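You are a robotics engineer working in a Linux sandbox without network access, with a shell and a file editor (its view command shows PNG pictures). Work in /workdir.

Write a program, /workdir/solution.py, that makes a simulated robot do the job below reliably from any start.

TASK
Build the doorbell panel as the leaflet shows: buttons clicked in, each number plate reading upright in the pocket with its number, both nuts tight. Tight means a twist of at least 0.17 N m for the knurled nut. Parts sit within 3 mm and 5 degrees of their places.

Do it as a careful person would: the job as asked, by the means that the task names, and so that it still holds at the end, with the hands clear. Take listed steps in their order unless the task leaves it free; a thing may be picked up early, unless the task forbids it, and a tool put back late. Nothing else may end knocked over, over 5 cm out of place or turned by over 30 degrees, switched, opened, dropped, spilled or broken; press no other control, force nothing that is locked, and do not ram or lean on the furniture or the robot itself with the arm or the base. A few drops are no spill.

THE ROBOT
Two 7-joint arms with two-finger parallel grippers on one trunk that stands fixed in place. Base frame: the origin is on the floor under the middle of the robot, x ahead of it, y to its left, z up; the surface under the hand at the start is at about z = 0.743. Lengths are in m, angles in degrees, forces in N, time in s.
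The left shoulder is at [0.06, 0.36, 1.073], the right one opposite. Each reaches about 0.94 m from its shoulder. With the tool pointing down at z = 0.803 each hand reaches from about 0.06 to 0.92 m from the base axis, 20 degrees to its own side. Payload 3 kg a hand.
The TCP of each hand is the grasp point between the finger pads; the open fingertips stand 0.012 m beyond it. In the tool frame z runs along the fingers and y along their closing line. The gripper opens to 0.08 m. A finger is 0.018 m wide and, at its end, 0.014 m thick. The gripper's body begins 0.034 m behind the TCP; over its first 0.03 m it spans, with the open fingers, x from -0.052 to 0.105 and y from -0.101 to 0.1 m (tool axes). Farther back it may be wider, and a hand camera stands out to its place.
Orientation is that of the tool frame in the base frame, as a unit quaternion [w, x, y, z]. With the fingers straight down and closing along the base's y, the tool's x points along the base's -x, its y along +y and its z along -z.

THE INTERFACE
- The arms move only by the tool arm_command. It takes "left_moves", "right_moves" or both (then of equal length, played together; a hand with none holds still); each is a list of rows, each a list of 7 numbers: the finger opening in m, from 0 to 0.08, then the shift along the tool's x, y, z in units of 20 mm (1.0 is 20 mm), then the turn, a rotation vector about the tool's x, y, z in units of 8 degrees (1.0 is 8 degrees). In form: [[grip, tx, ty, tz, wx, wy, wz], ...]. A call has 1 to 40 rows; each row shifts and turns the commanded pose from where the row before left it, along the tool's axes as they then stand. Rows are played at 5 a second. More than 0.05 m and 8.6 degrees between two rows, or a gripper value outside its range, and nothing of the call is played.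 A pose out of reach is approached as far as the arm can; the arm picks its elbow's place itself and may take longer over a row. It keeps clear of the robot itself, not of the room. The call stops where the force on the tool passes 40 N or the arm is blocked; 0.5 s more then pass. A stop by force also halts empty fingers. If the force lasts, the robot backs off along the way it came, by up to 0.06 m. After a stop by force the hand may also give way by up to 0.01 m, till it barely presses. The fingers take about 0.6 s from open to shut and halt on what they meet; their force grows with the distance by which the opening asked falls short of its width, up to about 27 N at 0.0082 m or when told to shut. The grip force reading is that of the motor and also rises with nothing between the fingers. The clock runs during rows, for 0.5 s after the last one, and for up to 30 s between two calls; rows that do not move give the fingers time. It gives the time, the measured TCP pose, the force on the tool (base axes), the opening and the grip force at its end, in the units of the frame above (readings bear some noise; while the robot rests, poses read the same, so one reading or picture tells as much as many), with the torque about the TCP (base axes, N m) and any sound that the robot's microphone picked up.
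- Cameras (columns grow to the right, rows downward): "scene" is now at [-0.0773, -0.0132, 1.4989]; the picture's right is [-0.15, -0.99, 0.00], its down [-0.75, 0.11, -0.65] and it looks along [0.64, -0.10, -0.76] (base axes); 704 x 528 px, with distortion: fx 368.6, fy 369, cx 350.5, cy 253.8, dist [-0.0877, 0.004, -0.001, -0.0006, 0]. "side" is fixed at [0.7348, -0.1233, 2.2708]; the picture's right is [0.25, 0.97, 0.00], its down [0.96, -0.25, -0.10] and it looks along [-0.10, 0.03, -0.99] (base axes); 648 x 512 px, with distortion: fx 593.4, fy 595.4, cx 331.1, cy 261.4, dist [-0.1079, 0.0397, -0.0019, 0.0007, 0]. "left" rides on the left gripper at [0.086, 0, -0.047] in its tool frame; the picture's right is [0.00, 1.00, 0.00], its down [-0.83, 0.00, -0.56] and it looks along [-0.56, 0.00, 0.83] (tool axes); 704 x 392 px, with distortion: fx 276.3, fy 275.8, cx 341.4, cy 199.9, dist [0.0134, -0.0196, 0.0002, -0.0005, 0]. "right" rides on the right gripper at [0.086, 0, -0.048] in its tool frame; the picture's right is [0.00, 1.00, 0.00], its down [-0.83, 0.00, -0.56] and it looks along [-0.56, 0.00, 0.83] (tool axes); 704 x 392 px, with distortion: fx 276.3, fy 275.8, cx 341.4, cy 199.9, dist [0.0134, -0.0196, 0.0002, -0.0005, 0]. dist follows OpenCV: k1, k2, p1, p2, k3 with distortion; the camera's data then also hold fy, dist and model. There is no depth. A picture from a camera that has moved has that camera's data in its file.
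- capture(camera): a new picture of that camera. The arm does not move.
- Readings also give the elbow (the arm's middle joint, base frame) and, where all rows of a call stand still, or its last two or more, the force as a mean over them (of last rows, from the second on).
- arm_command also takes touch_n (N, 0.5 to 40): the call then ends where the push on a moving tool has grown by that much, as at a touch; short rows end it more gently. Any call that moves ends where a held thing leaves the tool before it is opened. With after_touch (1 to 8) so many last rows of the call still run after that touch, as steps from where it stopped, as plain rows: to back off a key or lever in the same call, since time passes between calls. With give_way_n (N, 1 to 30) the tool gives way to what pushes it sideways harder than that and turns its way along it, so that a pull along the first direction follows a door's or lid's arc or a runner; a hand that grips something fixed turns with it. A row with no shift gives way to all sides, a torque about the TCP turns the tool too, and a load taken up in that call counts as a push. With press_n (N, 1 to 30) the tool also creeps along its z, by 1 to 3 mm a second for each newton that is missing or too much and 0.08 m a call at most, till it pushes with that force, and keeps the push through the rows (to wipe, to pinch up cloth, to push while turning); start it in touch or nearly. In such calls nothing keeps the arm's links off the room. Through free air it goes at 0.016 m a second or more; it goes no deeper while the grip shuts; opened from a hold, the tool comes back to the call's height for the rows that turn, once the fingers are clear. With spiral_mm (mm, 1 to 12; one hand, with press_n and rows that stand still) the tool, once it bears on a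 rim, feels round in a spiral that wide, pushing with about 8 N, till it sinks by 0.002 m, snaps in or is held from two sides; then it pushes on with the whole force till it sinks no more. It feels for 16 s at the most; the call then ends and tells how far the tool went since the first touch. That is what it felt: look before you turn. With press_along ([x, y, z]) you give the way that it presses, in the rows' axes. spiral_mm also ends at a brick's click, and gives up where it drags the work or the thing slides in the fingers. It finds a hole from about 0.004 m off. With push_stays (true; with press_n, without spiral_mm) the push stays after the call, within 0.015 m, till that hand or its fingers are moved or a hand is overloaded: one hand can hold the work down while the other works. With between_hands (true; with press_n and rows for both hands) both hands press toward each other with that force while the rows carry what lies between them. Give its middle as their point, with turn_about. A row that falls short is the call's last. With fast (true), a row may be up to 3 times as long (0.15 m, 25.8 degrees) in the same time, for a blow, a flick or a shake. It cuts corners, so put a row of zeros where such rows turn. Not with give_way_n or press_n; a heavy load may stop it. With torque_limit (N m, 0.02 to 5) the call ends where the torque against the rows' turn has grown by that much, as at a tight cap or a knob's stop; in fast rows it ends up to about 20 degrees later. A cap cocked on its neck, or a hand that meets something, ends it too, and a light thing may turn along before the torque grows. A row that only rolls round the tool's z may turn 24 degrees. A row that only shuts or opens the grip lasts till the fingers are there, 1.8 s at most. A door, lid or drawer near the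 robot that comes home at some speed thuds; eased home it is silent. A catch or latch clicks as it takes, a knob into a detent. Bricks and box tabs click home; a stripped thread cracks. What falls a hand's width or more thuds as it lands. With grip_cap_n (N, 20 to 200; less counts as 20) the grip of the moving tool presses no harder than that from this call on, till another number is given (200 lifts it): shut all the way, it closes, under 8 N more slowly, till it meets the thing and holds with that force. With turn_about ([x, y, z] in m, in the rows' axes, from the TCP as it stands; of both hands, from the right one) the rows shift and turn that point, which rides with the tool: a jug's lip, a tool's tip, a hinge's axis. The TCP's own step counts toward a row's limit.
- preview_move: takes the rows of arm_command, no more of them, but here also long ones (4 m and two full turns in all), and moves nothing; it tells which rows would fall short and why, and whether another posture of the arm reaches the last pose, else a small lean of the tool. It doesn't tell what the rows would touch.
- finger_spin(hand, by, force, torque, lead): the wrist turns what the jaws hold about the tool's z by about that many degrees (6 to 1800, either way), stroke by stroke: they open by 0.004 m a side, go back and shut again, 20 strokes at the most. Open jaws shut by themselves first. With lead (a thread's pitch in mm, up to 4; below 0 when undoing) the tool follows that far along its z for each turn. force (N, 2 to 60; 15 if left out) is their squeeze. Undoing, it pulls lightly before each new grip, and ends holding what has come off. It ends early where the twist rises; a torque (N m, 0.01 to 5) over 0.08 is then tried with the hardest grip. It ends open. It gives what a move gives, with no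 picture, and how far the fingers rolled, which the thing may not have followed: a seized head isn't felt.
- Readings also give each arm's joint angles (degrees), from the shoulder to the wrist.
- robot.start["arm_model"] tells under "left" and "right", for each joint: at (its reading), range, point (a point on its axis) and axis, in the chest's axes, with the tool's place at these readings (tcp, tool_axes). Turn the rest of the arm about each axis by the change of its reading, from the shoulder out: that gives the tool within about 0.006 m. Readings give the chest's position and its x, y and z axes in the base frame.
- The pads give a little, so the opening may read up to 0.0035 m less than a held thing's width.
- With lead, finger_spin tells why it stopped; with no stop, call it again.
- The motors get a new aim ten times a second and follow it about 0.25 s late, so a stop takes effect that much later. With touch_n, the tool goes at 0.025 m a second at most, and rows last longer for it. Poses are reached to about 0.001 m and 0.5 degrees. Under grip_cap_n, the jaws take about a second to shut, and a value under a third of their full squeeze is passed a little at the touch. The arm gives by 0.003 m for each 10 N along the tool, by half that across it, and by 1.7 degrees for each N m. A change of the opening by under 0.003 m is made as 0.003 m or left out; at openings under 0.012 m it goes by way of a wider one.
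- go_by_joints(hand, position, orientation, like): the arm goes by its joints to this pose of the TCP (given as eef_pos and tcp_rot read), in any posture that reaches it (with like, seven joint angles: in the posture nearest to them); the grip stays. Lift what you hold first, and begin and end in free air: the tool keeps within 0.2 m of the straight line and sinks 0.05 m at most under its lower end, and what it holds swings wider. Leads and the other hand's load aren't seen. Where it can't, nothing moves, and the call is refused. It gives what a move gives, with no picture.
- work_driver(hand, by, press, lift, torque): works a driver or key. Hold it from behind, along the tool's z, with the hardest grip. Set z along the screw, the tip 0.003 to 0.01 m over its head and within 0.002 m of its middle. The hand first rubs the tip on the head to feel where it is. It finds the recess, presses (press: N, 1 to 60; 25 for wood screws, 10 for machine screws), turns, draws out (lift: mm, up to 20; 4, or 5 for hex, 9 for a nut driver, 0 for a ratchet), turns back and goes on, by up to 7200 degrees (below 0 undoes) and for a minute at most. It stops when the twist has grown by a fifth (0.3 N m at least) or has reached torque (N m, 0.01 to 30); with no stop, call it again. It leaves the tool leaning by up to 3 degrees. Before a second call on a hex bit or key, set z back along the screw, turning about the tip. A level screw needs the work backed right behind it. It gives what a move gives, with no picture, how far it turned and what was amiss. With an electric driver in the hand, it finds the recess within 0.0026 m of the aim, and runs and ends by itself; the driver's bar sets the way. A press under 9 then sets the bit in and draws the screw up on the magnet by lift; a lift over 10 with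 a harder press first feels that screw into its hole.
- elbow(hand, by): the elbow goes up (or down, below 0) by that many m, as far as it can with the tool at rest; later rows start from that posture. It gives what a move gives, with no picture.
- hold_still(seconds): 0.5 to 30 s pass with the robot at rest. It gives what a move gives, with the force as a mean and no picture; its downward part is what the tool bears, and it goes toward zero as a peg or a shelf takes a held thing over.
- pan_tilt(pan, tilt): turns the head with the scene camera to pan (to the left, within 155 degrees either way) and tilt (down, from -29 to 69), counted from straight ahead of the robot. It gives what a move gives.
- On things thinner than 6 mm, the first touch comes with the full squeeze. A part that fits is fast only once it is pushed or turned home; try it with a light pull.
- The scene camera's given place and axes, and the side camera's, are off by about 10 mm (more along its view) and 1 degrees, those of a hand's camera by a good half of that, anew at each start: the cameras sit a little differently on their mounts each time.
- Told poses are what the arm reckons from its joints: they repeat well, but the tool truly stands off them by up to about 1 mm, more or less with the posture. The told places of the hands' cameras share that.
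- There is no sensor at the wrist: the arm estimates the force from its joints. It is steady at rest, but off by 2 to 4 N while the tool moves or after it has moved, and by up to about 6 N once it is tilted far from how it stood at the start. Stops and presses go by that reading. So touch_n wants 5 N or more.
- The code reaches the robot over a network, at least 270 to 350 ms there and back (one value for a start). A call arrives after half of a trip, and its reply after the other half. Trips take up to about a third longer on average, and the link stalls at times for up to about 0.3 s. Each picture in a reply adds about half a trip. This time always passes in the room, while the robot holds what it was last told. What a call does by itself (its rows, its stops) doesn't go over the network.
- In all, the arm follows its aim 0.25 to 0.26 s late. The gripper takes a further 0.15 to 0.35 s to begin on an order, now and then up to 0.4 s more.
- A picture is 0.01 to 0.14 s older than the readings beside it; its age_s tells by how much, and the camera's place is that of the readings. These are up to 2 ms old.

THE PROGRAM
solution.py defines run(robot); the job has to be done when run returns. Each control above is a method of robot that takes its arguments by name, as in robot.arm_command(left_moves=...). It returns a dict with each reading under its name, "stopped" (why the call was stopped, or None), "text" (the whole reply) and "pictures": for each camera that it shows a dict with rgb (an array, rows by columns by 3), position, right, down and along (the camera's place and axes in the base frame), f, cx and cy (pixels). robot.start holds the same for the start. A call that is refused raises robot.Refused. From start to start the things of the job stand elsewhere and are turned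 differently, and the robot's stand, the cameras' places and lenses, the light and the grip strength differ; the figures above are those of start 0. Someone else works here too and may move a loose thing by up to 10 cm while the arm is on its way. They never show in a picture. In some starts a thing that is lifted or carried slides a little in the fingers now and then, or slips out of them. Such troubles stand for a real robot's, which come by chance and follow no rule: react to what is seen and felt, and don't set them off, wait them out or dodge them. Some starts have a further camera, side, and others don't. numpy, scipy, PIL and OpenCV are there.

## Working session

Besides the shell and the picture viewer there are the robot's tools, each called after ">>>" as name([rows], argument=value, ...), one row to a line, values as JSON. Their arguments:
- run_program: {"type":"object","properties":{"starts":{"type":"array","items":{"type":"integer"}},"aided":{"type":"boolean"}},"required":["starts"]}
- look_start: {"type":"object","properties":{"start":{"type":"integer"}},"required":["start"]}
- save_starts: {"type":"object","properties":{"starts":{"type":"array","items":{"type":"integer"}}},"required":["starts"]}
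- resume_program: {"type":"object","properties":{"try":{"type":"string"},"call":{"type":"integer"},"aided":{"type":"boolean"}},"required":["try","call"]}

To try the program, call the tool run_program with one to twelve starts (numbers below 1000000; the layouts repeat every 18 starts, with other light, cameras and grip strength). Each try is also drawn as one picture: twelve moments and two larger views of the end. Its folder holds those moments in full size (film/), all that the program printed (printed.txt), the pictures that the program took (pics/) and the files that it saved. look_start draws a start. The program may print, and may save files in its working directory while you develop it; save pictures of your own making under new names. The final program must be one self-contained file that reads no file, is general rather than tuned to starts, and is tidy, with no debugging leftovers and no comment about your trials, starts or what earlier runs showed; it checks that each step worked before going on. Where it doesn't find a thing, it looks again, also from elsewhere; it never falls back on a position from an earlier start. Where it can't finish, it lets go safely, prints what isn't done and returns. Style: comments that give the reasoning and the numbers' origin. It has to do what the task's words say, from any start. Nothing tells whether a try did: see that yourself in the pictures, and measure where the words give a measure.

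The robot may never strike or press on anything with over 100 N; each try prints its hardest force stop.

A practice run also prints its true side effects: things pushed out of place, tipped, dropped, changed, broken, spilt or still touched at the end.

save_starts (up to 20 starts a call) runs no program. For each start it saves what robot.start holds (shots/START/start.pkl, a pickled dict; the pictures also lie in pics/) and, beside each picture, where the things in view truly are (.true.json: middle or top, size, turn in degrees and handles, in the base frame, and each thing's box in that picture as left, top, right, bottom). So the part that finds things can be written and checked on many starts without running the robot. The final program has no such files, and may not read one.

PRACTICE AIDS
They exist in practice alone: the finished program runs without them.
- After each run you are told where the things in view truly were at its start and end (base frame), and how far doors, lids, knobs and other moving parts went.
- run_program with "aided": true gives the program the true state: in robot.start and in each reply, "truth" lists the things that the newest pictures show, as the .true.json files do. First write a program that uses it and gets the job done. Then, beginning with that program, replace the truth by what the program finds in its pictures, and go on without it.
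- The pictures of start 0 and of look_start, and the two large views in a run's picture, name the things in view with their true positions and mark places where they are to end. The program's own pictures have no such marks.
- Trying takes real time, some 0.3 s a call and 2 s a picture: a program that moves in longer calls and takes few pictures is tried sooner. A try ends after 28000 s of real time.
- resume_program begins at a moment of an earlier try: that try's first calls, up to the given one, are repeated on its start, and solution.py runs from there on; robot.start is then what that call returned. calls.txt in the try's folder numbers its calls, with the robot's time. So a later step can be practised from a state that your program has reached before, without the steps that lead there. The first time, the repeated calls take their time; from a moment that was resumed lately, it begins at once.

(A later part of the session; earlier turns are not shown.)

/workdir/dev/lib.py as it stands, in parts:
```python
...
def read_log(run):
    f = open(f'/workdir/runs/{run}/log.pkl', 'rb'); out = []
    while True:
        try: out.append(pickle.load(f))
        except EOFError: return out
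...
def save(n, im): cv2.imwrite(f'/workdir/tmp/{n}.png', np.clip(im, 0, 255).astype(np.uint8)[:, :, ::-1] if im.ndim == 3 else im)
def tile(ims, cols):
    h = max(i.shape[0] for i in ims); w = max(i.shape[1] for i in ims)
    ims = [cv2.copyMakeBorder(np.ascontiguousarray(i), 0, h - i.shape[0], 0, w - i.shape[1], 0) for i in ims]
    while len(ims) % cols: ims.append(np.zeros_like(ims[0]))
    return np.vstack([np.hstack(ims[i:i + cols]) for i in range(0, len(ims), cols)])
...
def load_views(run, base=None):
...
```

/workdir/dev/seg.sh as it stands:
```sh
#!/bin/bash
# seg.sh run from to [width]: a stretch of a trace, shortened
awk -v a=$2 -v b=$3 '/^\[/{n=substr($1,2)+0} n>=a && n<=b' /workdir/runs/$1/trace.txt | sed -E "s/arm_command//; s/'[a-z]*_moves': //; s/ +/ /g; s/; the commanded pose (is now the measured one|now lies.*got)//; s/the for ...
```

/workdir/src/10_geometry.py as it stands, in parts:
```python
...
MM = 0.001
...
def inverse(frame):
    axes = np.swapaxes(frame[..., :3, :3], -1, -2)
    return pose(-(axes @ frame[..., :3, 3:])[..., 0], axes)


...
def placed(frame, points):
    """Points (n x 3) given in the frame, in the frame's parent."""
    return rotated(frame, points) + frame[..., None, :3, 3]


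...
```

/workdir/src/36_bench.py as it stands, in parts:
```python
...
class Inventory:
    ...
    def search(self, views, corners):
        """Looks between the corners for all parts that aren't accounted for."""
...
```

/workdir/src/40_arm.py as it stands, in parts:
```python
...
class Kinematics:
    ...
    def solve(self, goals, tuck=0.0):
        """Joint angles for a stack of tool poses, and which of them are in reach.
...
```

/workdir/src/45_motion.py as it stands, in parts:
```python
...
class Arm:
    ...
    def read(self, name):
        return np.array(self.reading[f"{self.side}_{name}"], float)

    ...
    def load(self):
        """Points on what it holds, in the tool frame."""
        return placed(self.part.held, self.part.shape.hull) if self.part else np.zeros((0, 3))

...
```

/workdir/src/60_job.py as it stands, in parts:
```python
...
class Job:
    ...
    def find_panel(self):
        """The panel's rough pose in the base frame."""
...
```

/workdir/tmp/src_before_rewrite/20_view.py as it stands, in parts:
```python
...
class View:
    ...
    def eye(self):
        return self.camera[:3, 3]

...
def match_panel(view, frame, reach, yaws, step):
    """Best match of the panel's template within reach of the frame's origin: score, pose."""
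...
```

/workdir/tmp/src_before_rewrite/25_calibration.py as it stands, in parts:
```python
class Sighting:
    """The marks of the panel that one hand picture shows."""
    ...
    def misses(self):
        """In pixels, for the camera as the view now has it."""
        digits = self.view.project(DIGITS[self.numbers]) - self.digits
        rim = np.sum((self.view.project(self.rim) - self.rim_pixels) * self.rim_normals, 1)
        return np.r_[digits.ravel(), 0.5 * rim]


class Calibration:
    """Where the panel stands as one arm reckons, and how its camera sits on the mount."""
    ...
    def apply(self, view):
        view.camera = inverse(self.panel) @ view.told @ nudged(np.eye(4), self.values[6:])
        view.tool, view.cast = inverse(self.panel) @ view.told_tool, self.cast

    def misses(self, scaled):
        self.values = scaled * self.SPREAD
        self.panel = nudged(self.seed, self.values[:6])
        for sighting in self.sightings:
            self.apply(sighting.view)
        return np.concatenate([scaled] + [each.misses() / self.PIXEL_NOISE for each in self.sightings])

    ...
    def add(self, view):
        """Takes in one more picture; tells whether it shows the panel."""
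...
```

```bash
cd /workdir && Q=1 bash dev/seg.sh 025_start34 38 44 170 | grep -v NOWAY | grep -v look_at | head; echo; Q=1 bash dev/seg.sh 025_start67 22 45 170 | grep -v NOWAY | grep -v look_at | head -20; grep -m1 NOWAY runs/025_start67/trace.txt; cat src/25_calibration.py; sed -n 150,230p src/20_view.py
```

```text
[39 76s] {15} [0.7051, 0.0568, 0.8801] F [0.3, 0.6, 0.1] gap 0.0799 0.1 q [15, 59, 24, 60, 0, 66, -22] | 
[41 80s] {11} [0.6704, 0.1158, 0.8528] F [-0.1, -1.1, 0.7] gap 0.0799 0.0 q [32, 65, 16, 48, -23, 74, -47] | 
[43 83s] {6} [0.6321, 0.1506, 0.8828] F [-1.2, 0.2, -1.8] gap 0.0799 0.0 q [50, 77, 3, 25, -38, 94, -45] | 
[44 83s] calibrated right 9 [-0.0928 0.4739 -0.2966 0.8162 0.2316 -7.1225 -1.4702 2.365 6.2038 1.8382 -1.0988 1.1302]
[44 83s] Traceback (most recent call last):
 File "solution.py", line 2158, in run
 _inner_run(_ROBOT)
 ~~~~~~~~~~^^^^^^^^
 File "solution.py", line 2110, in run
 job.set_up()

[23 44s] {6} [0.5241, -0.672, 0.9887] F [2.1, 1.0, 0.2] gap 0.0799 0.1 q [-17, 4, -16, 130, 0, 36, 10] | 
[24 44s] leaflet [-0.122 0.1823 0.995 -0.0997]
[25 48s] {8} [0.3008, -0.6011, 1.0236] F [0.6, 1.7, 1.6] gap 0.0799 0.0 q [-27, -36, -19, 159, -13, 57, 10] | 
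[26 51s] {13} [0.4425, -0.4241, 0.9436] F [0.6, -1.9, 0.3] gap 0.0799 0.0 q [51, 58, 20, 62, -5, 28, 32] | 
[28 55s] {10} [0.4319, -0.4455, 0.923] F [0.7, -0.9, 0.6] gap 0.0799 0.0 q [58, 63, 13, 54, -21, 29, 12] | 
[30 58s] {7} [0.4661, -0.4624, 0.8689] F [1.0, -1.5, 0.6] gap 0.0799 0.1 q [54, 83, 25, 35, -14, 17, 2] | 
[32 66s] {27} [0.4353, -0.4747, 0.8842] F [0.5, -1.8, 0.0] gap 0.0799 0.1 q [59, 80, 19, 34, -49, 26, -65] | 
[34 68s] {5} [0.4038, -0.472, 0.8986] F [1.1, -1.8, 0.3] gap 0.0799 0.0 q [66, 70, 6, 47, -61, 30, -51] | 
[36 72s] {11} [0.3822, -0.4619, 0.9029] F [2.2, 1.5, -0.9] gap 0.0799 0.0 q [71, 64, 0, 55, -60, 33, -8] | 
[38 80s] {26} [0.4226, -0.4801, 0.8649] F [0.8, -1.4, 0.5] gap 0.0799 0.1 q [70, 81, -10, 36, -22, 17, 63] | 
[40 86s] {20} [0.4539, -0.4652, 0.8843] F [-0.2, -0.3, 0.6] gap 0.0799 0.0 q [61, 76, 8, 42, 5, 17, 87] | 
[42 89s] {11} [0.495, -0.4373, 0.899] F [1.3, -2.5, 1.7] gap 0.0799 0.1 q [48, 75, 26, 43, 23, 26, 89] | 
[44 97s] {27} [0.4495, -0.4712, 0.8676] F [0.7, -1.5, -0.4] gap 0.0799 0.0 q [62, 82, 7, 34, -12, 16, 36] | 
[45 97s] calibrated left 0 [ 0. 0. -0. 0. 0. -0. 0. 0. 0. 0. 0. -0.]
[45 97s] Traceback (most recent call last):
 File "solution.py", line 2158, in run
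 _inner_run(_ROBOT)
 ~~~~~~~~~~^^^^^^^^
 File "solution.py", line 2110, in run
 job.set_up()
[45 97s] NOWAY here 0.073 there -0.001 spare -0.004 box11 -0.001 row 13/14 sphere 32 at [-0.53 -0.35  0.34] | box11 -0.001 row 0/1 sphere 32 at [-0.53 -0.35  0.34] from [-0.0142 -0.0994  0.0931] to [-0.4508 -0.3043  0.266 ] [ 62.  82.   7.  34. -12.  16.  36.] [array([35., 19.,  0., 97., -0., 64., 35.]), array([ 69.,  24., -40.,  96.,  17.,  65.,  24.]), array([  1.,  24.,  40.,  96., -17.,  65.,  45.])] 8.859627838891294 42.75745309470027
class Sighting:
    """The marks of the panel that one hand picture shows."""

    def __init__(self, view, panel):
        self.view = view
        self.numbers, self.digits = find_digits(view, panel)
        self.rim, self.rim_pixels, self.rim_normals = find_outline(view, panel)

    def misses(self):
        """In pixels, for the camera as the view now has it."""
        digits = self.view.project(DIGITS[self.numbers]) - self.digits
        rim = np.sum((self.view.project(self.rim) - self.rim_pixels) * self.rim_normals, 1)
        return np.r_[digits.ravel(), 0.5 * rim]


class Calibration:
    """Where the panel stands as one arm reckons, and how its camera sits on the mount."""

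    # What each value may be off by: the panel's place and turn (it lies level), and the
    # camera's place and turn (after the robot's description).
    SPREAD = np.r_[[0.05] * 3, np.radians([0.05, 0.05, 10]), [5 * MM, 5 * MM, 10 * MM], np.radians([0.7] * 3)]
    PIXEL_NOISE = 0.4

    def __init__(self, panel):
        self.seed = self.panel = panel
        self.values = np.zeros(len(self.SPREAD))
        self.sightings = []
        self.cast = np.zeros(2)

    def apply(self, view):
        view.camera = inverse(self.panel) @ view.told @ nudged(np.eye(4), self.values[6:])
        view.tool, view.cast = inverse(self.panel) @ view.told_tool, self.cast

    def misses(self, scaled):
        self.values = scaled * self.SPREAD
        self.panel = nudged(self.seed, self.values[:6])
        for sighting in self.sightings:
            self.apply(sighting.view)
        return np.concatenate([scaled] + [each.misses() / self.PIXEL_NOISE for each in self.sightings])

    def solve(self):
        self.misses(least_squares(self.misses, self.values / self.SPREAD, loss="soft_l1").x)

    def add(self, view):
        """Takes in one more picture; tells whether it shows the panel."""
        reach, yaws = (0.2, [0]) if self.sightings else (0.25, np.arange(-9, 9.1, 1.5))
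        panel = match_panel(view, np.eye(4), reach, yaws, 2 * MM)[1]
        earlier = self.sightings
        # The second pass finds the marks anew, from where the first one expects them.
        for guess in (panel, np.eye(4)):
            sighting = Sighting(view, guess)
            self.sightings = earlier + [sighting]
            self.solve()
        if len(sighting.numbers) >= 4 and np.median(np.abs(sighting.misses())) < 1:
            self.cast = colour_cast([each.view for each in self.sightings])
            return True
        self.sightings = earlier
        self.solve()
        return False


# Finding the back panel, and calibrating a hand on it
# ======================================================================================

PANEL_RIM = 20 * MM  # of mat around the panel that is part of its template


def panel_template(step):
    """Brightness and greenness of the empty panel, seen from above."""
    points = plane(-PANEL_HALF - PANEL_RIM, PANEL_HALF + PANEL_RIM, step)
    on_mat = ~inside(points, [-PANEL_HALF, PANEL_HALF])
    bright = 0.45 * on_mat + 0.45 * (length(points[..., :2] - SPEAKER_WELL) < 23 * MM)
    for pocket, socket in zip(POCKETS, SOCKETS):
        for half, gain in (((23 * MM, 11 * MM), 0.4), ((4 * MM, 7 * MM), 0.45)):
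            bright += gain * inside(points, [pocket - half, pocket + half])
        bright += 0.5 * (length(points[..., :2] - socket) < 4 * MM)
    return cv2.GaussianBlur(np.dstack([bright, 0.45 * on_mat]).astype(np.float32), (0, 0), 1)


def match_panel(view, frame, reach, yaws, step):
    """Best match of the panel's template within reach of the frame's origin: score, pose."""
    template = panel_template(step)
    points = placed(frame, plane((-reach, -reach), (reach, reach), step))
    seen = view.sees(points)
    if not seen.any():
        return 0.0, frame
    logs = np.log(view.colours(points) + 10)
    green = np.clip(2 * logs[..., 1] - logs[..., 0] - logs[..., 2], 0, 0.6)
    picture = np.dstack([logs.mean(2), green])
    blank = np.median(picture[seen], 0)
    picture[~seen] = blank
    middle = (len(picture) - 1) / 2
    best = 0.0, frame
    for yaw in yaws:
        spin = cv2.getRotationMatrix2D((middle, middle), float(yaw), 1)
        level = cv2.warpAffine(picture, spin, picture.shape[:2], borderValue=blank.tolist())
        scores = cv2.matchTemplate(level, template, cv2.TM_CCOEFF_NORMED)
        # A blank area correlates with anything, so half the template's contrast is asked.
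        power = cv2.matchTemplate(level, template, cv2.TM_CCOEFF)
        scores[power < 0.4 * template.var((0, 1)).sum() * template[..., 0].size] = 0
        _, score, _, corner = cv2.minMaxLoc(scores)
        if score > best[0]:
            x, y = (np.array(corner) - middle) * step + PANEL_HALF + PANEL_RIM
            best = score, frame @ turn(Z, yaw) @ shift(x, y)
    return best


def find_digits(view, panel):
    """Numbers and pixels of the centroids of the pockets' digits that the view shows."""
    window = plane((-9 * MM, -10 * MM), (9 * MM, 10 * MM), 0.25 * MM)
    numbers, pixels = [], []
    for number, centre in enumerate(DIGITS):
        for _ in range(4):
            points = placed(panel, centre + window)
            grey = view.colours(points).min(2)
            dark, light = np.percentile(grey, [35, 97])
            ink = np.clip(2 * (grey - dark) / (light - dark + 1e-6) - 0.5, 0, 1) + 1e-9
            centre = centre + np.tensordot(ink, window, 2) / ink.sum()
        cut_off = max(ink[[0, -1]].max(), ink[:, [0, -1]].max()) > 0.3
        # The pocket's rim hides part of a digit that is seen too much aslant.
        sight = rotated(inverse(panel), view.eye - points[0, 0])
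        steep = abs(sight[0]) < 2.5 * sight[2] and abs(sight[1]) < 0.75 * sight[2]
        if light > 1.3 * dark and steep and not cut_off and view.sees(points).all():
            numbers.append(number)
            pixels.append(view.project(placed(panel, centre[None]))[0])
    return numbers, np.reshape(pixels, (-1, 2))


def find_outline(view, panel):
    """Points on the panel's top edges that stand against the mat: points, pixels, normals."""
    share = np.linspace(-0.9, 0.9, 8)
    outward = np.repeat([X, -X, Y, -Y], len(share), 0)
    tangents = np.cross(Z, outward)
    points = (outward + np.tile(share, 4)[:, None] * tangents) * [*PANEL_HALF, 0]
    there = placed(panel, points)
    pixels, normals = view.across(there, rotated(panel, tangents))
    pixels, contrast = view.snap(pixels, normals, 4)
    wall_hidden = np.sum((view.eye - there) * rotated(panel, outward), 1) < -10 * MM
    good = view.sees(there) & wall_hidden & (contrast > 0.04)
    return points[good], pixels[good], normals[good]
```

```bash
cd /workdir && grep NOWAY runs/025_start11/trace.txt | head -2; grep NOWAY runs/025_start40/trace.txt; grep PLAN runs/025_start11/trace.txt | tail -9 | cut -c1-100; Q=1 bash dev/seg.sh 023_start13 33 39 260
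```

```text
[386 777s] NOWAY here 0.023 there 0.004 spare -0.007 box5 0.023 row 0/1 sphere 61 at [ 0.52 -0.07  0.15] | box5 -0.004 row 12/20 sphere 81 at [ 0.53 -0.13  0.19] from [ 0.4405 -0.0932  0.0839] to [ 0.4753 -0.1244  0.0085] [ 14.   6. -28. 148. -26.  38.  32.] [array([-25.,  15.,   0., 156.,  -0.,   9., 110.]), array([ 26.,  22., -40., 152.,  54.,  18.,  71.]), array([ -76.,   22.,   40.,  152.,  -54.,   18., -211.])] -18.303206826613426 -129.05361461034443
[390 786s] NOWAY here 0.046 there 0.004 spare -0.010 box5 0.046 row 0/1 sphere 34 at [ 0.5  -0.09  0.16] | box5 -0.007 row 15/24 sphere 81 at [ 0.53 -0.12  0.18] from [ 0.4297 -0.0918  0.0789] to [ 0.4755 -0.1245  0.0083] [ 18.   8. -28. 147. -30.  41.  11.] [array([-25.,  15.,   0., 156.,  -0.,   9., 110.]), array([ 26.,  23., -40., 152.,  54.,  18.,  71.]), array([ -76.,   23.,   40.,  152.,  -54.,   18., -211.])] 8.327159363172866 -129.138680263688
[453 902s] NOWAY here 0.078 there 0.020 spare -0.023 box9 0.077 row 0/5 sphere 67 at [-0.52 -0.07  0.28] | other -0.027 row 21/28 sphere 80 at [ 0.3  -0.23  0.31] from [-0.422  -0.0878  0.2348] to [ 0.4297 -0.2022  0.0529] [-17. -35.  -3. 159.  -2.  56.   2.] [array([ 77.,  63.,   0.,  54., -27.,  67., -22.]), array([ 97.,  70., -40.,  54.,  14.,  65., -37.]), array([ 58.,  70.,  40.,  51., -64.,  79., -13.])] 16.940247472857834 -113.2299980043718
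[455 908s] NOWAY here 0.021 there 0.021 spare -0.018 other -0.006 row 1/9 sphere 2 at [ 0.24 -0.2   0.29] | other -0.023 row 24/32 sphere 80 at [ 0.25 -0.22  0.31] from [ 0.3329 -0.1296  0.0778] to [ 0.4188 -0.2134  0.049 ] [ 41.  40.  24. 105.  37.  17.  17.] [array([ 77.,  62.,   0.,  57., -27.,  68., -69.]), array([ 99.,  69., -40.,  58.,  14.,  66., -84.]), array([ 58.,  69.,  40.,  54., -63.,  80., -59.])] -8.992964591043904 -160.57036013318424
[386 777s] PLAN plate 5 right ('direct', -129, 0, np.float64(0.0325))
[390 786s] PLAN plate 5 right ('direct', -129, 0, np.float64(0.0325))
[394 798s] PLAN plate 5 right ('direct', -129, 0, np.float64(0.0325))
[398 806s] PLAN plate 5 right ('direct', -129, 0, np.float64(0.0325))
[402 816s] PLAN plate 5 right ('direct', -129, 0, np.float64(0.0255))
[406 827s] PLAN plate 5 right ('direct', -129, 0, np.float64(0.0325))
[410 836s] PLAN plate 5 right ('direct', -129, 0, np.float64(0.0325))
[414 845s] PLAN plate 5 right ('direct', -129, 0, np.float64(0.0255))
[418 856s] PLAN plate 5 right ('direct', -129, 0, np.float64(0.0255))
[34 71s] {11} [0.3934, -0.4793, 0.9032] F [1.9, 3.5, -0.5] gap 0.0799 0.0 q [70, 72, 3, 41, -60, 36, -75] | 
[36 76s] {16} [0.3842, -0.4637, 0.9014] F [-0.8, 2.1, -0.9] gap 0.0799 0.1 q [70, 65, 2, 52, -53, 34, -30] | {'left hand out of reach, approached as far as the arm can': 'row 13 (row 13: the arm would meet the other arm; short by 0.001 m and 4.0 degrees)'}
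[37 77s] {5} [0.3842, -0.4637, 0.9013] F [-0.9, 1.9, -1.0] gap 0.0799 0.1 q [70, 65, 2, 52, -53, 34, -30] | {'left hand out of reach, approached as far as the arm can': 'row 2 (row 2: the arm would meet the other arm; short by 0.002 m and 5.0 degrees)'}
[38 78s] {5} [0.3842, -0.4637, 0.9013] F [-0.7, 1.9, -0.9] gap 0.0799 0.0 q [70, 65, 2, 52, -53, 34, -30] | {'left hand out of reach, approached as far as the arm can': 'row 2 (row 2: the arm would meet the other arm; short by 0.002 m and 5.0 degrees)'}
[38 78s] look_at the left arm didn't get there: it fell short
[39 85s] {28} [0.4221, -0.4781, 0.8641] F [-0.8, 2.0, -0.3] gap 0.0799 0.0 q [72, 79, -14, 40, -16, 15, 61] | 
```

```bash
cd /workdir && cat > tmp/a.py <<'E'
exec(open('/workdir/dev/lib.py').read())
st,views=load_views('025_start67')
class R: start=st
job=Job(R); P=job.find_panel(); c=Calibration(P)
for v in views[:10]: c.add(v)
c=Calibration(c.panel); ims=[]
for v in views[12:]:
    c.apply(v); sc,pn=match_panel(v,np.eye(4),.25,np.arange(-9,9.1,1.5),2*MM)
    s=Sighting(v,pn); 
    im=v.rgb.copy()
    for p in s.digits: cv2.circle(im,tuple(int(x) for x in p),3,(255,0,0),1)
    for p in s.rim_pixels: cv2.circle(im,tuple(int(x) for x in p),2,(255,255,0),1)
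    c2=Calibration(c.seed)
    for g in (pn,np.eye(4)):
        s=Sighting(v,g); c2.sightings=[s]; c2.solve()
    print('%.2f'%sc,(pn[:2,3]*1000).round(),s.numbers,np.median(np.abs(s.misses())),(c2.values*1000).round(1)); ims.append(im)
save('a',tile(ims[:4],2))
E
python3 tmp/a.py
```

```text
0.51 [ -4. -18.] [] 0.028505555556767107 [ 0.6  8.8 -4.9 -0.   0.  -9.9 -0.1  0.   0.1  1.   2.2  2.6]
0.47 [ -8. -16.] [] 0.06873202828343472 [ 6.5  5.5 -4.9 -0.   0.  -7.  -0.1  0.1  0.   2.2  1.2  3.5]
0.36 [ 13. -28.] [] 0.08141312909180365 [-32.1  15.2  -1.5  -0.1  -0.  -27.7   0.2   0.1   1.   20.3   3.1   0.8]
0.52 [-4. -0.] [2, 3, 6, 7] 0.05760393124069196 [  5.4 -10.   -4.2   0.    0.   -7.8  -0.    0.1  -0.4   0.7   2.    1.4]
0.55 [-2. -0.] [2, 3, 6, 7] 0.055526185473667056 [ 6.5 -9.5 -3.9  0.   0.  -6.7 -0.1  0.1 -0.4  1.1  2.   0.9]
0.42 [-4. -4.] [] 0.20242081870552497 [ -8.2  22.8 -10.5  -0.1   0.   43.7   0.2   0.1   0.5  12.3 -52.7   5. ]
0.30 [ 25. -32.] [] 0.16175203026328944 [-36.4   4.    2.7   0.    0.   20.8   0.1   0.1   1.   -6.5  -2.1  -2.6]
0.47 [ 10. -14.] [3, 7] 0.06455852673832982 [ -0.2  -4.2 -11.9  -0.   -0.   -2.5  -0.1   0.1  -0.4   1.7   6.5   0.2]
0.61 [ 2. -8.] [0, 1, 2, 3, 4, 5, 6, 7] 0.09526935791164642 [-5.4 -7.  -8.4  0.  -0.  -3.6 -0.1  0.1 -0.4  2.2  2.1 -1.5]
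0.34 [ 18. -29.] [] 0.19909303626189936 [-28.4   2.7   2.6   0.    0.   21.3   0.1   0.1   0.8  -8.1  -4.   -5.4]
```

```bash
cd /workdir && bash dev/seg.sh 025_start22 250 258 200; bash dev/seg.sh 025_start22 258 381 120 | grep -E "find" | head -30; echo; bash dev/seg.sh 025_start30 121 137 230;  bash dev/seg.sh 025_start30 474 483 230
```

```text
[250 497s] inspect button 2 [-525.3 108.6 -29.9] tilt 0 q 0.77 [(1.22, 0), (0.83, 180), (0.51, 90), (1.13, 1)]
[250 497s] PLAN button left ('stage', 81, 8, np.float64(0.03))
[251 505s] {26} [0.6637, 0.6405, 0.7872] F [0.9, -0.9, 0.6] gap 0.0302 0.0  | 
[252 505s] last look edge 0.78 colour 1.00
[253 508s] {5, 'touch_n': 8} [0.6644, 0.6446, 0.76] F [-0.9, -1.9, -0.1] gap 0.0302 0.0  | 
[253 508s] at grasp [-0.1871 0.083 0.2042] 8
[254 510s] {1} [0.6644, 0.6446, 0.76] F [-0.7, -2.2, 0.1] gap 0.0146 42.0  | 
[255 512s] {4} [0.6637, 0.6443, 0.7796] F [-0.1, -0.2, 0.2] gap 0.0146 41.0  | 
[255 512s] set down [ 0.02 -0.17 -0.0122] heading -0 tilt 2
[256 517s] {30} [0.5094, 0.2917, 0.8447] F [0.7, 1.2, 0.9] gap 0.0 29.2  | {'stopped in row 18': 'the held thing left the tool'}
[256 517s] TROUBLE the button slipped out of the fingers
[257 520s] {9} [0.4743, 0.3782, 0.9268] F [-0.8, -0.5, 0.4] gap 0.0794 0.1  | 
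[262 526s] find button [ 42. -63. 10.] tilt 57 q -0.29 need 1 free True
[268 535s] find button [ 44. -52. 8.] tilt 33 q -0.71 need 1 free True
[280 560s] find button [ 52. -53. 1.] tilt 168 q -0.53 need 1 free False
[302 601s] find button [ 41. -57. 1.] tilt 180 q -0.52 need 1 free False
[314 623s] find button [ 51. -54. 2.] tilt 90 q -0.47 need 1 free False
[320 636s] find button [ 51. -52. 1.] tilt 180 q -0.46 need 1 free False
[340 672s] find button [ 42. -55. 2.] tilt 48 q -0.44 need 1 free False
[346 681s] find button [ 36. -49. 7.] tilt 180 q -0.51 need 1 free True
[354 698s] find button [ 51. -55. 2.] tilt 90 q -0.56 need 1 free False
[360 710s] find button [ 48. -53. 7.] tilt 13 q -0.77 need 1 free True

[121 233s] last look edge 0.85 colour 0.91
[122 236s] {5, 'touch_n': 8} [0.6669, 0.315, 0.7651] F [-0.5, -2.2, -1.4] gap 0.03 0.1  | 
[122 236s] at grasp [ 0.1305 -0.3442 0.4944] 8
[123 237s] {1} [0.6668, 0.3153, 0.7653] F [-0.6, -2.1, -1.0] gap 0.0147 40.5  | 
[124 239s] {4} [0.667, 0.3148, 0.7844] F [-0.4, -0.7, -2.3] gap 0.0147 41.2  | 
[125 243s] {15} [0.6145, 0.0776, 0.8205] F [-1.0, -2.7, -1.3] gap 0.0147 41.1  | 
[126 245s] {4} [0.6153, 0.0776, 0.8047] F [-0.4, -1.4, -0.1] gap 0.0147 41.1  | 
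[127 248s] {10, 'touch_n': 6} [0.6145, 0.0769, 0.7903] F [-0.3, -0.8, 3.6] gap 0.0147 41.4  | 
[127 248s] inserted button short -0.4 [0.4305 0.3409]
[128 250s] {1} [0.6145, 0.077, 0.7904] F [-1.2, -2.6, -3.0] gap 0.0198 0.0  | 
[129 251s] {5} [0.614, 0.0774, 0.7873] F [-1.6, -0.5, -1.7] gap 0.0198 0.0  | {'stopped in row 3': 'the force on the tool passed its limit at 40 N (the readings are from after the stop)'}
[130 252s] {1} [0.6141, 0.0774, 0.7875] F [-1.6, -0.5, -1.7] gap 0.0147 41.6  | 
[131 254s] {5} [0.6146, 0.0782, 0.8078] F [-0.4, -2.2, -3.0] gap 0.0147 41.2  | 
[132 256s] {8, 'touch_n': 6} [0.6142, 0.0769, 0.7943] F [-0.8, -1.9, -1.6] gap 0.0147 41.3  | 
[132 256s] top 6 [ 0.5906 -0.2234 -4.7465] None
[133 258s] {4} [0.6147, 0.0772, 0.8139] F [-0.3, -2.8, -0.3] gap 0.0147 40.8  | 
[134 260s] {5} [0.6143, 0.0777, 0.8126] F [-2.1, -2.1, -1.0] gap 0.0198 0.1  | 
[135 262s] {5, 'touch_n': 10} [0.6141, 0.0775, 0.7879] F [-1.0, -0.4, -1.0] gap 0.0198 0.1  | 
[136 264s] {1} [0.614, 0.0775, 0.788] F [-0.9, -0.7, -1.0] gap 0.0147 41.1  | 
[137 266s] {4, 'touch_n': 6} [0.6141, 0.0773, 0.8021] F [-1.9, -1.5, -2.4] gap 0.0147 40.8  | 
[137 266s] TROUBLE the button doesn't sit in its place
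[137 266s] set down [ 0.02 -0.17 -0.0093] heading 0 tilt 0
[474 984s] {1} [0.5946, 0.0056, 0.8009] F [-1.4, -1.7, -0.3] gap 0.0177 0.1  | 
[475 986s] {5} [0.5945, 0.0066, 0.8157] F [-1.4, -0.2, -2.2] gap 0.0177 0.0  | 
[476 988s] {1} [0.5944, 0.0065, 0.8157] F [-1.5, -0.3, -2.2] gap 0.0 31.5  | 
[477 989s] {3} [0.5943, 0.0064, 0.8194] F [-2.4, -1.3, 1.0] gap 0.0 31.8  | 
[478 991s] {8, 'touch_n': 6} [0.5945, 0.0049, 0.811] F [-1.7, -0.6, 1.3] gap 0.0 4.6  | {'stopped in row 7': 'the force on the tool passed its limit at 40 N (the readings are from after the stop)'}
[478 991s] top 6 [ 1.2318 -0.057 1.0146] None
[479 993s] {4} [0.5945, 0.0056, 0.8304] F [-2.5, -0.8, -0.9] gap 0.0 0.1  | 
[479 993s] === STEP 18 nut
[480 999s] {15} [0.3884, 0.4477, 1.0233] F [-1.8, -1.7, -0.3] gap 0.0 0.1  | 
[481 1001s] {8} [0.4461, -0.3217, 0.8272] F [0.3, -3.4, 3.1] gap 0.08 0.1  | 
[483 1004s] {8} [0.4407, -0.2842, 0.8326] F [1.6, -3.4, 2.8] gap 0.08 0.1  | 
```

View /workdir/tmp/a.png

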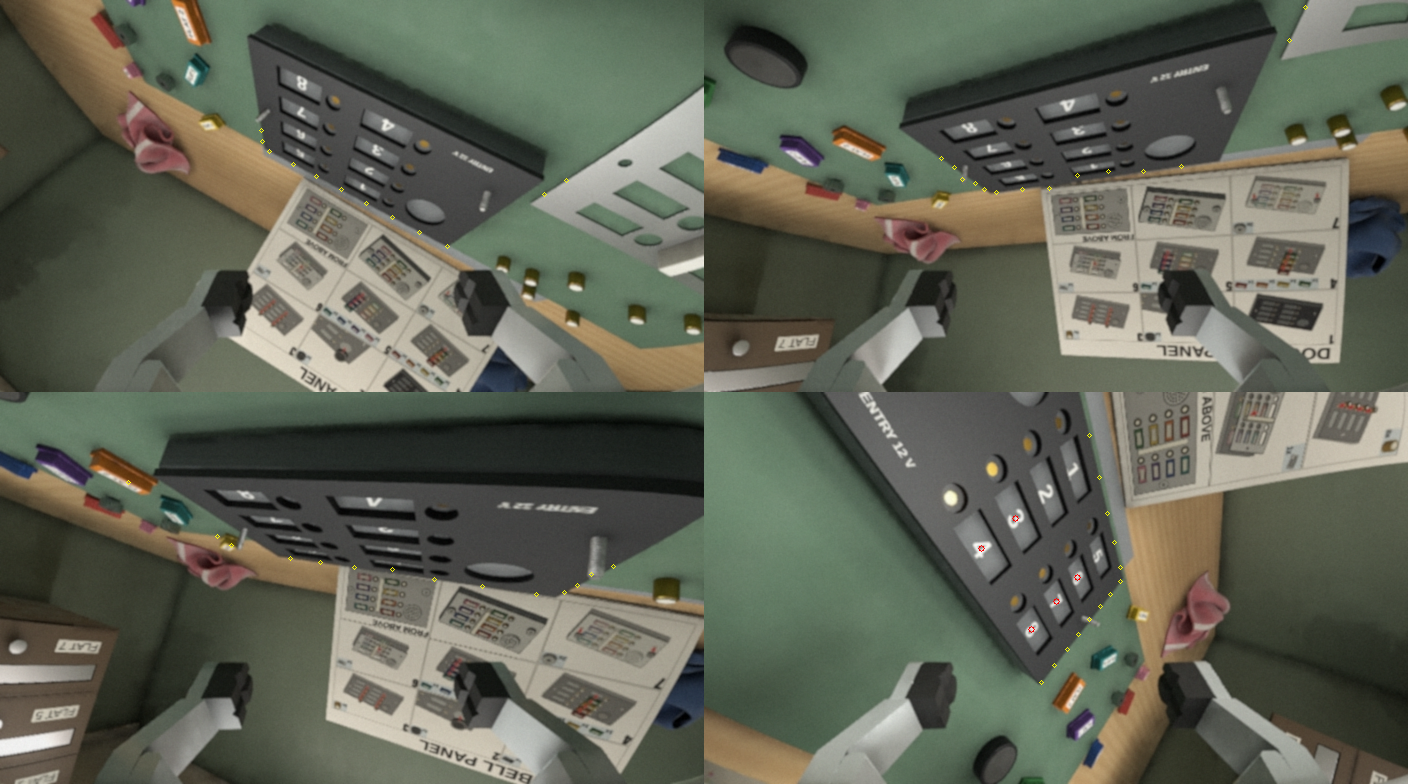

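View /workdir/runs/025_start22/film.png

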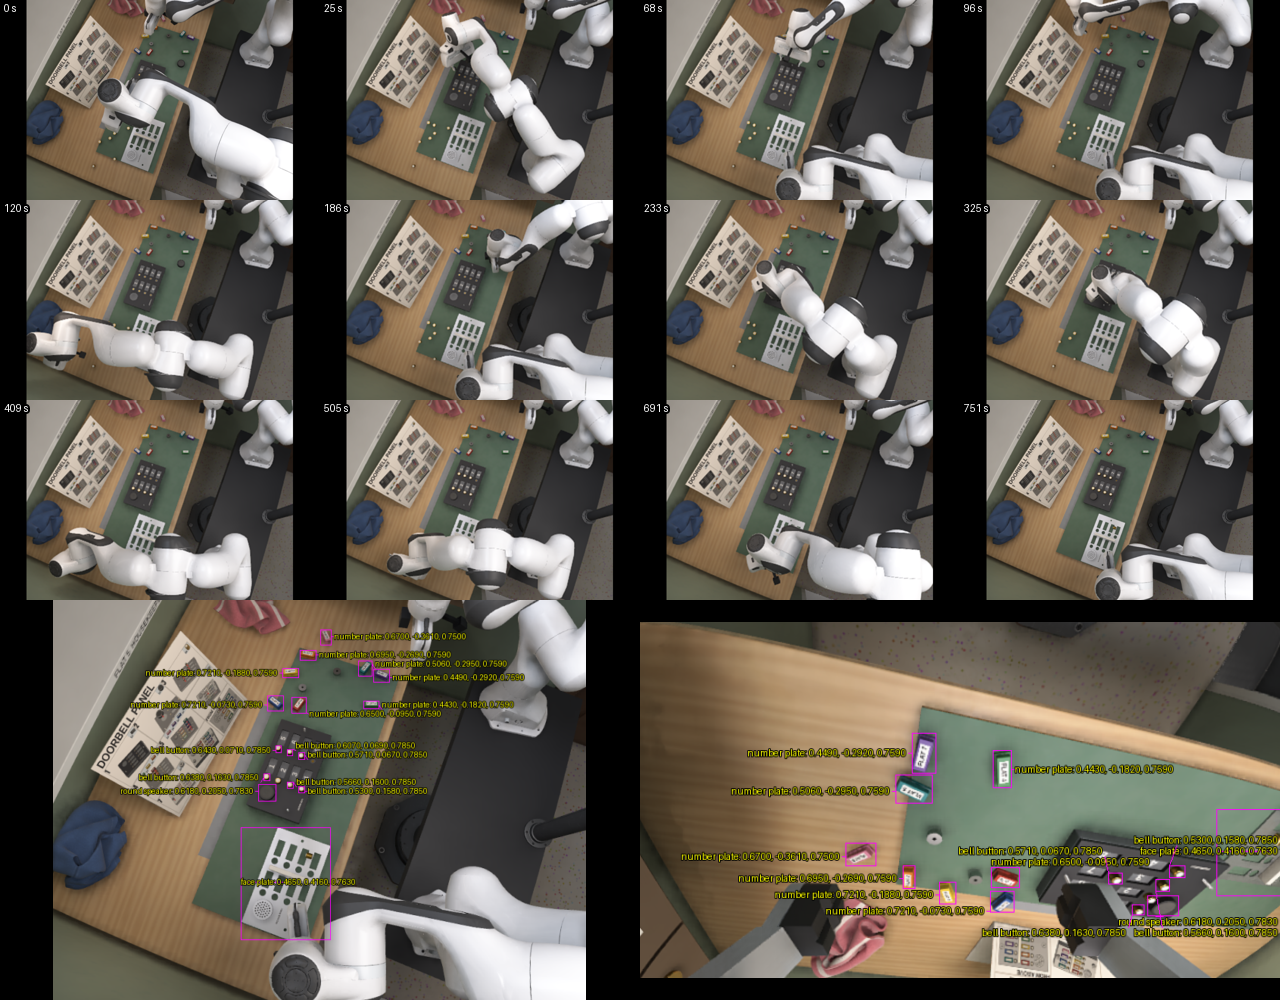

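```bash
cd /workdir && cat src/22_colour.py; cat dev/t_null.py dev/t_find.py
```

```text
# ======================================================================================
# Telling materials by colour
# ======================================================================================

# A tint is (log red/green, log blue/green), counted from that of grey. It stays the same in
# light and shade. The figures are medians over hand pictures of each material.
MAT_TINT, WOOD_TINT, TAPE_TINT = np.array([[-0.18, -0.13], [0.17, -0.26], [-0.01, 0.04]])
WOOD_LIGHTER = 0.37  # than the mat, in log brightness
# For each colour: the direction of its tint, the spread of that, and the least strength.
# The strength parts green from the mat, orange from the wood, yellow from a blend of the two.
HUES = {"red": (-12, 15, 0.3), "orange": (-50, 17, 0.45), "yellow": (-86, 19, 0.28), "green": (-139, 18, 0.33),
        "teal": (-179, 18, 0.24), "blue": (124, 28, 0.2), "purple": (64, 18, 0.2), "pink": (20, 16, 0.18)}
LABELS = ["unseen", "ground", "mixed", "white", "grey", "black", *HUES]


def evidence(**weights):
    """How much each label speaks for a material (1) or against it (-1)."""
    weights = {"unseen": 0, "ground": -1, "mixed": 0.2, "white": 0, "grey": 0, "black": 0, **weights}
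    return np.array([weights.get(label, -0.5) for label in LABELS], np.float32)


EVIDENCE = {**{colour: evidence(**{colour: 1}) for colour in HUES},
            "brass": evidence(yellow=1, orange=0.5, mixed=0.3, white=-0.3),
            "white": evidence(white=1, grey=0.8, black=0.3, mixed=0.3),
            "black": evidence(black=1, grey=0.7, white=-0.3),
            "steel": evidence(white=1, grey=1, black=1, mixed=1, ground=-0.6),
            "mirror": evidence(white=1, grey=1, black=1, mixed=1, ground=-0.1),
            "hole": evidence(black=1, mixed=0.5, white=-0.5, ground=0),
            "window": evidence(ground=1, white=-1, grey=-0.5)}


def tints(rgb):
    logs = np.log(rgb + np.float32(8))
    return logs[..., ::2] - logs[..., 1:2]


def colour_cast(views):
    """The tint that a camera gives to grey, from the mat around the panel."""
    points = plane(-PANEL_HALF - 0.045, PANEL_HALF + 0.045, 5 * MM, MAT_Z)
    points = points[~inside(points, [-PANEL_HALF, PANEL_HALF], 0.02)]
    return np.median(np.concatenate([tints(view.colours(points[view.sees(points)])) for view in views]), 0) - MAT_TINT


def label_pixels(view):
    """For each pixel, its index into LABELS."""
    smooth = cv2.GaussianBlur(view.rgb.astype(np.float32), (0, 0), 0.7)
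    tint, bright = tints(smooth) - np.float32(view.cast), np.log(smooth.max(2) + 8)
    strength, hue = length(tint), np.degrees(np.arctan2(tint[..., 1], tint[..., 0]))
    size = bright.shape[::-1]

    def enlarged(coarse):
        return cv2.resize(coarse.astype(np.float32), size)

    rays = view.rays(plane((1.5, 1.5), np.array(size) - 2.5, 4)[..., :2])
    high, low = view.on_level(rays, MAT_Z), view.on_level(rays, BENCH_Z)
    mat = (enlarged(inside(high, MAT, 10 * MM)) > 0) & (length(tint - MAT_TINT) < 0.08)
    wood = (enlarged(inside(high, MAT, -3 * MM)) < 1) & (length(tint - WOOD_TINT) < 0.11)

    # Brightness counts against that of the mat in the same light; 4.85 is its usual level.
    level, weight = (cv2.GaussianBlur(each[::4, ::4].astype(np.float32), (0, 0), 10)
                     for each in (bright * (mat | wood) - WOOD_LIGHTER * wood, mat | wood))
    bright -= enlarged((level + 4.85e-3) / (weight + 1e-3))
    tape = (enlarged(inside(low, TAPE, 4 * MM)) > 0) & (length(tint - TAPE_TINT) < 0.06) & (bright < 0.4)

    labels = np.full(bright.shape, LABELS.index("mixed"), np.uint8)
    for name, least in (("black", -9), ("grey", -0.1), ("white", 0.25)):
        labels[(strength < 0.13) & (bright > least)] = LABELS.index(name)
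    for name, (direction, spread, least) in HUES.items():
        labels[(strength > least) & (np.abs(wrapped(hue - direction)) < spread)] = LABELS.index(name)
    panel = np.any([inside(view.on_level(rays, z), [-PANEL_HALF, PANEL_HALF], MM) for z in (0, MAT_Z / 2, MAT_Z)], 0)
    printed = inside(view.on_level(rays, FLOOR), [POCKETS[3] - (0.025, 0.012), POCKETS[4] + (0.025, 0.012)])
    printed |= length(view.on_level(rays, FLOOR)[..., :2] - SPEAKER_WELL) < 0.025
    panel = (enlarged(panel) > 0) & (strength < 0.18)
    labels[panel & (enlarged(printed) > 0)] = LABELS.index("unseen")  # white there may be print or a part
    labels[mat | wood | tape | (panel & (bright < 0.25))] = LABELS.index("ground")
    return labels * view.usable * (enlarged(inside(low, BENCH, -6 * MM)) > 0.5)
exec(open('/workdir/dev/lib.py').read())
cases=[]
for run in ('010_start0','009_start13'):
    L=read_log(run); st=L[0][2]; K={s:Kinematics(st,s) for s in('left','right')}; last=st
    for n,k,o in L[1:]:
        if n=='arm_command':
            s='left' if 'left_moves' in k else 'right'
            cases.append((K[s],np.array(last[s+'_joint angles']),np.array(k[s+'_moves']),np.array(o[s+'_joint angles']),np.array(st[s+'_joint angles'])))
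        if 'left_eef_pos' in o: last=o
def sim(k,q,rows,home=None,gain=0):
    q=q.copy(); T=k.forward(q)[0]
    for r in rows:
        for h in range(2):
            T0=T if h==0 else T0
            f=(h+1)/2
            T=T0@pose(r[1:4]*.02*f,Rotation.from_rotvec(np.radians(r[4:]*8*f)).as_matrix())
            for it in range(2):
                t,J=k.forward(q); P=np.linalg.pinv(J)
                q=q+np.degrees(P@difference(t,T))
                if gain and it==0: q=q+gain*(np.eye(7)-P@J)@(home-q)
    return q
for k,q0,rows,q1,qs in cases:
    print(len(rows),q1.round().astype(int),(sim(k,q0,rows)-q1).round().astype(int))
exec(open('/workdir/dev/lib.py').read())
VERBOSE[0] = '-v' in sys.argv
runs=[r for r in GATHER if r.split('start')[1] in sys.argv] or GATHER
ims=[]
for run in runs:
    vs,truth=gathered(run); vs=[v for v in vs if not v.calib]; t=time.time()
    room=Room(); room.leaflet=find_leaflet(vs); t1=time.time()-t; inv=Inventory(room); inv.search(vs,[BENCH[0],(.62,.35)])
    L=room.leaflet
    print(run,'t %.1f %.1f'%(t1,time.time()-t),'leaflet',None if L is None else (L[:2,3],round(np.degrees(np.arctan2(L[1,0],L[0,0])))),'missing',[(s.name,inv.missing(s)) for s in KIT if inv.missing(s)], 'worst q', sorted((round(float(p.quality),2),p.shape.name) for p in inv.loose)[:2])
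    for sh,(n,p,yaw,tilt) in zip([SPEAKER]+PLATES+[FACE_PLATE]+[BUTTON]*6,truth):
        c=[q for q in inv.loose if q.shape is sh]
        if not c: continue
        q=min(c,key=lambda q:length(q.place-p)); f=q.frame; lg=0
        if sh in PLATES:
            lg=legibility(f,best_views(vs,q.place)); f=f@turn(Z,180*(lg<0))
        dy=0 if sh.round else wrapped(np.degrees(np.arctan2(f[1,0],f[0,0]))-yaw)
        if length(q.place-p)>.0025 or abs(q.tilt-tilt)>5 or abs(dy)>3 or (sh in PLATES and abs(lg)<.15): print('    ',sh.name,((q.place-p)*1000).round(1),'tilt %.0f/%.0f dyaw %.0f leg %.2f'%(q.tilt,tilt,dy,lg))
    for q in inv.loose:
        if q.tilt>3:
            for v in best_views(vs,q.place,2): ims.append(label(crop(v,q.place,q.shape.radius*1.5,150,[(placed(q.frame,q.shape.visible_edges(placed(inverse(q.frame),v.eye[None])[0])[0]),(0,255,255))]),'%s t%.0f q%.2f'%(run[9:],q.tilt,q.quality)))
save('a',tile(ims,10))
```

```bash
cd /workdir && cat > tmp/a.py <<'E'
exec(open('/workdir/dev/lib.py').read())
import re
for d in sorted(glob.glob('/workdir/runs/02[035]_*')):
    run=d.split('/')[-1]; tr=open(d+'/trace.txt').read()
    ev=re.findall(r'\[(\d+) \d+s\] TROUBLE the (.*) slipped out',tr)
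    if not ev: continue
    L=[e for e in read_log(run) if not isinstance(e[2],str)]
    P={a['side']:a['panel'] for a in pickle.load(open(d+'/state_0.pkl','rb'))['arms']}
    for n,name in ev:
        n=int(n); s='left' if 'left_moves' in L[n][1] or L[n][1].get('hand')=='left' else 'right'
        g=max(int(x) for x in re.findall(r'\[(\d+) \d+s\] at grasp',tr) if int(x)<n)
        pos=lambda i:(placed(inverse(P[s]),[L[i][2][s+'_eef_pos']])[0]*1000).round()
        f=re.search(r'\[%d \d+s\] TROUBLE.*?inspect %s \d (\[.*?\] tilt \d+)'%(n,name),tr,re.S)
        print(run,name,'pick',pos(g),'stop',pos(n),'dt %.1f'%(L[n][2]['time_s']-L[g+1][2]['time_s']),'found',f and f.group(1))
E
python3 tmp/a.py
```

```text
023_start10 plate 5 pick [ 207. -158.  -10.] stop [166. -85.  66.] dt 3.9 found [ 187.5 -122.   -22.2] tilt 0
023_start14 button pick [-470.   24.  -23.] stop [-364.  -17.   62.] dt 4.2 found [-402.9   -4.3  -22. ] tilt 90
023_start14 button pick [  21. -171.  -10.] stop [  26. -151.   65.] dt 3.5 found [  23.7 -169.9  -20.4] tilt 0
023_start15 speaker pick [  19. -145.  -11.] stop [   2. -115.   64.] dt 3.5 found [  19.1 -145.7  -22.5] tilt 0
023_start15 plate 5 pick [  20. -171.  -13.] stop [  45. -145.    2.] dt 4.8 found [  45.5 -144.9  -22.1] tilt 0
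023_start15 plate 5 pick [  20. -170.  -14.] stop [  19. -170.    7.] dt 1.6 found [  19.9 -169.5  -22.2] tilt 0
025_start1 speaker pick [ 290. -168.  -10.] stop [ 291. -167.   10.] dt 1.9 found [ 291.7 -167.5  -22.6] tilt 0
025_start1 plate 6 pick [366.  33. -10.] stop [145.  21.  64.] dt 5.0 found [183.5  22.3 -22.2] tilt 0
025_start11 button pick [-295.   64.  -10.] stop [-199.   47.   66.] dt 4.0 found [-240.8   53.9  -20.8] tilt 0
025_start22 button pick [-526.  109.  -22.] stop [-182.  -66.   63.] dt 7.2 found None
025_start30 nut pick [ 461. -157.  -19.] stop [ 412. -156.   24.] dt 5.1 found [ 485.8 -176.9  -30.9] tilt 180
025_start40 button pick [-319.   61.  -10.] stop [-248.   31.   65.] dt 3.8 found [-346.    17.9  -20.6] tilt 0
```

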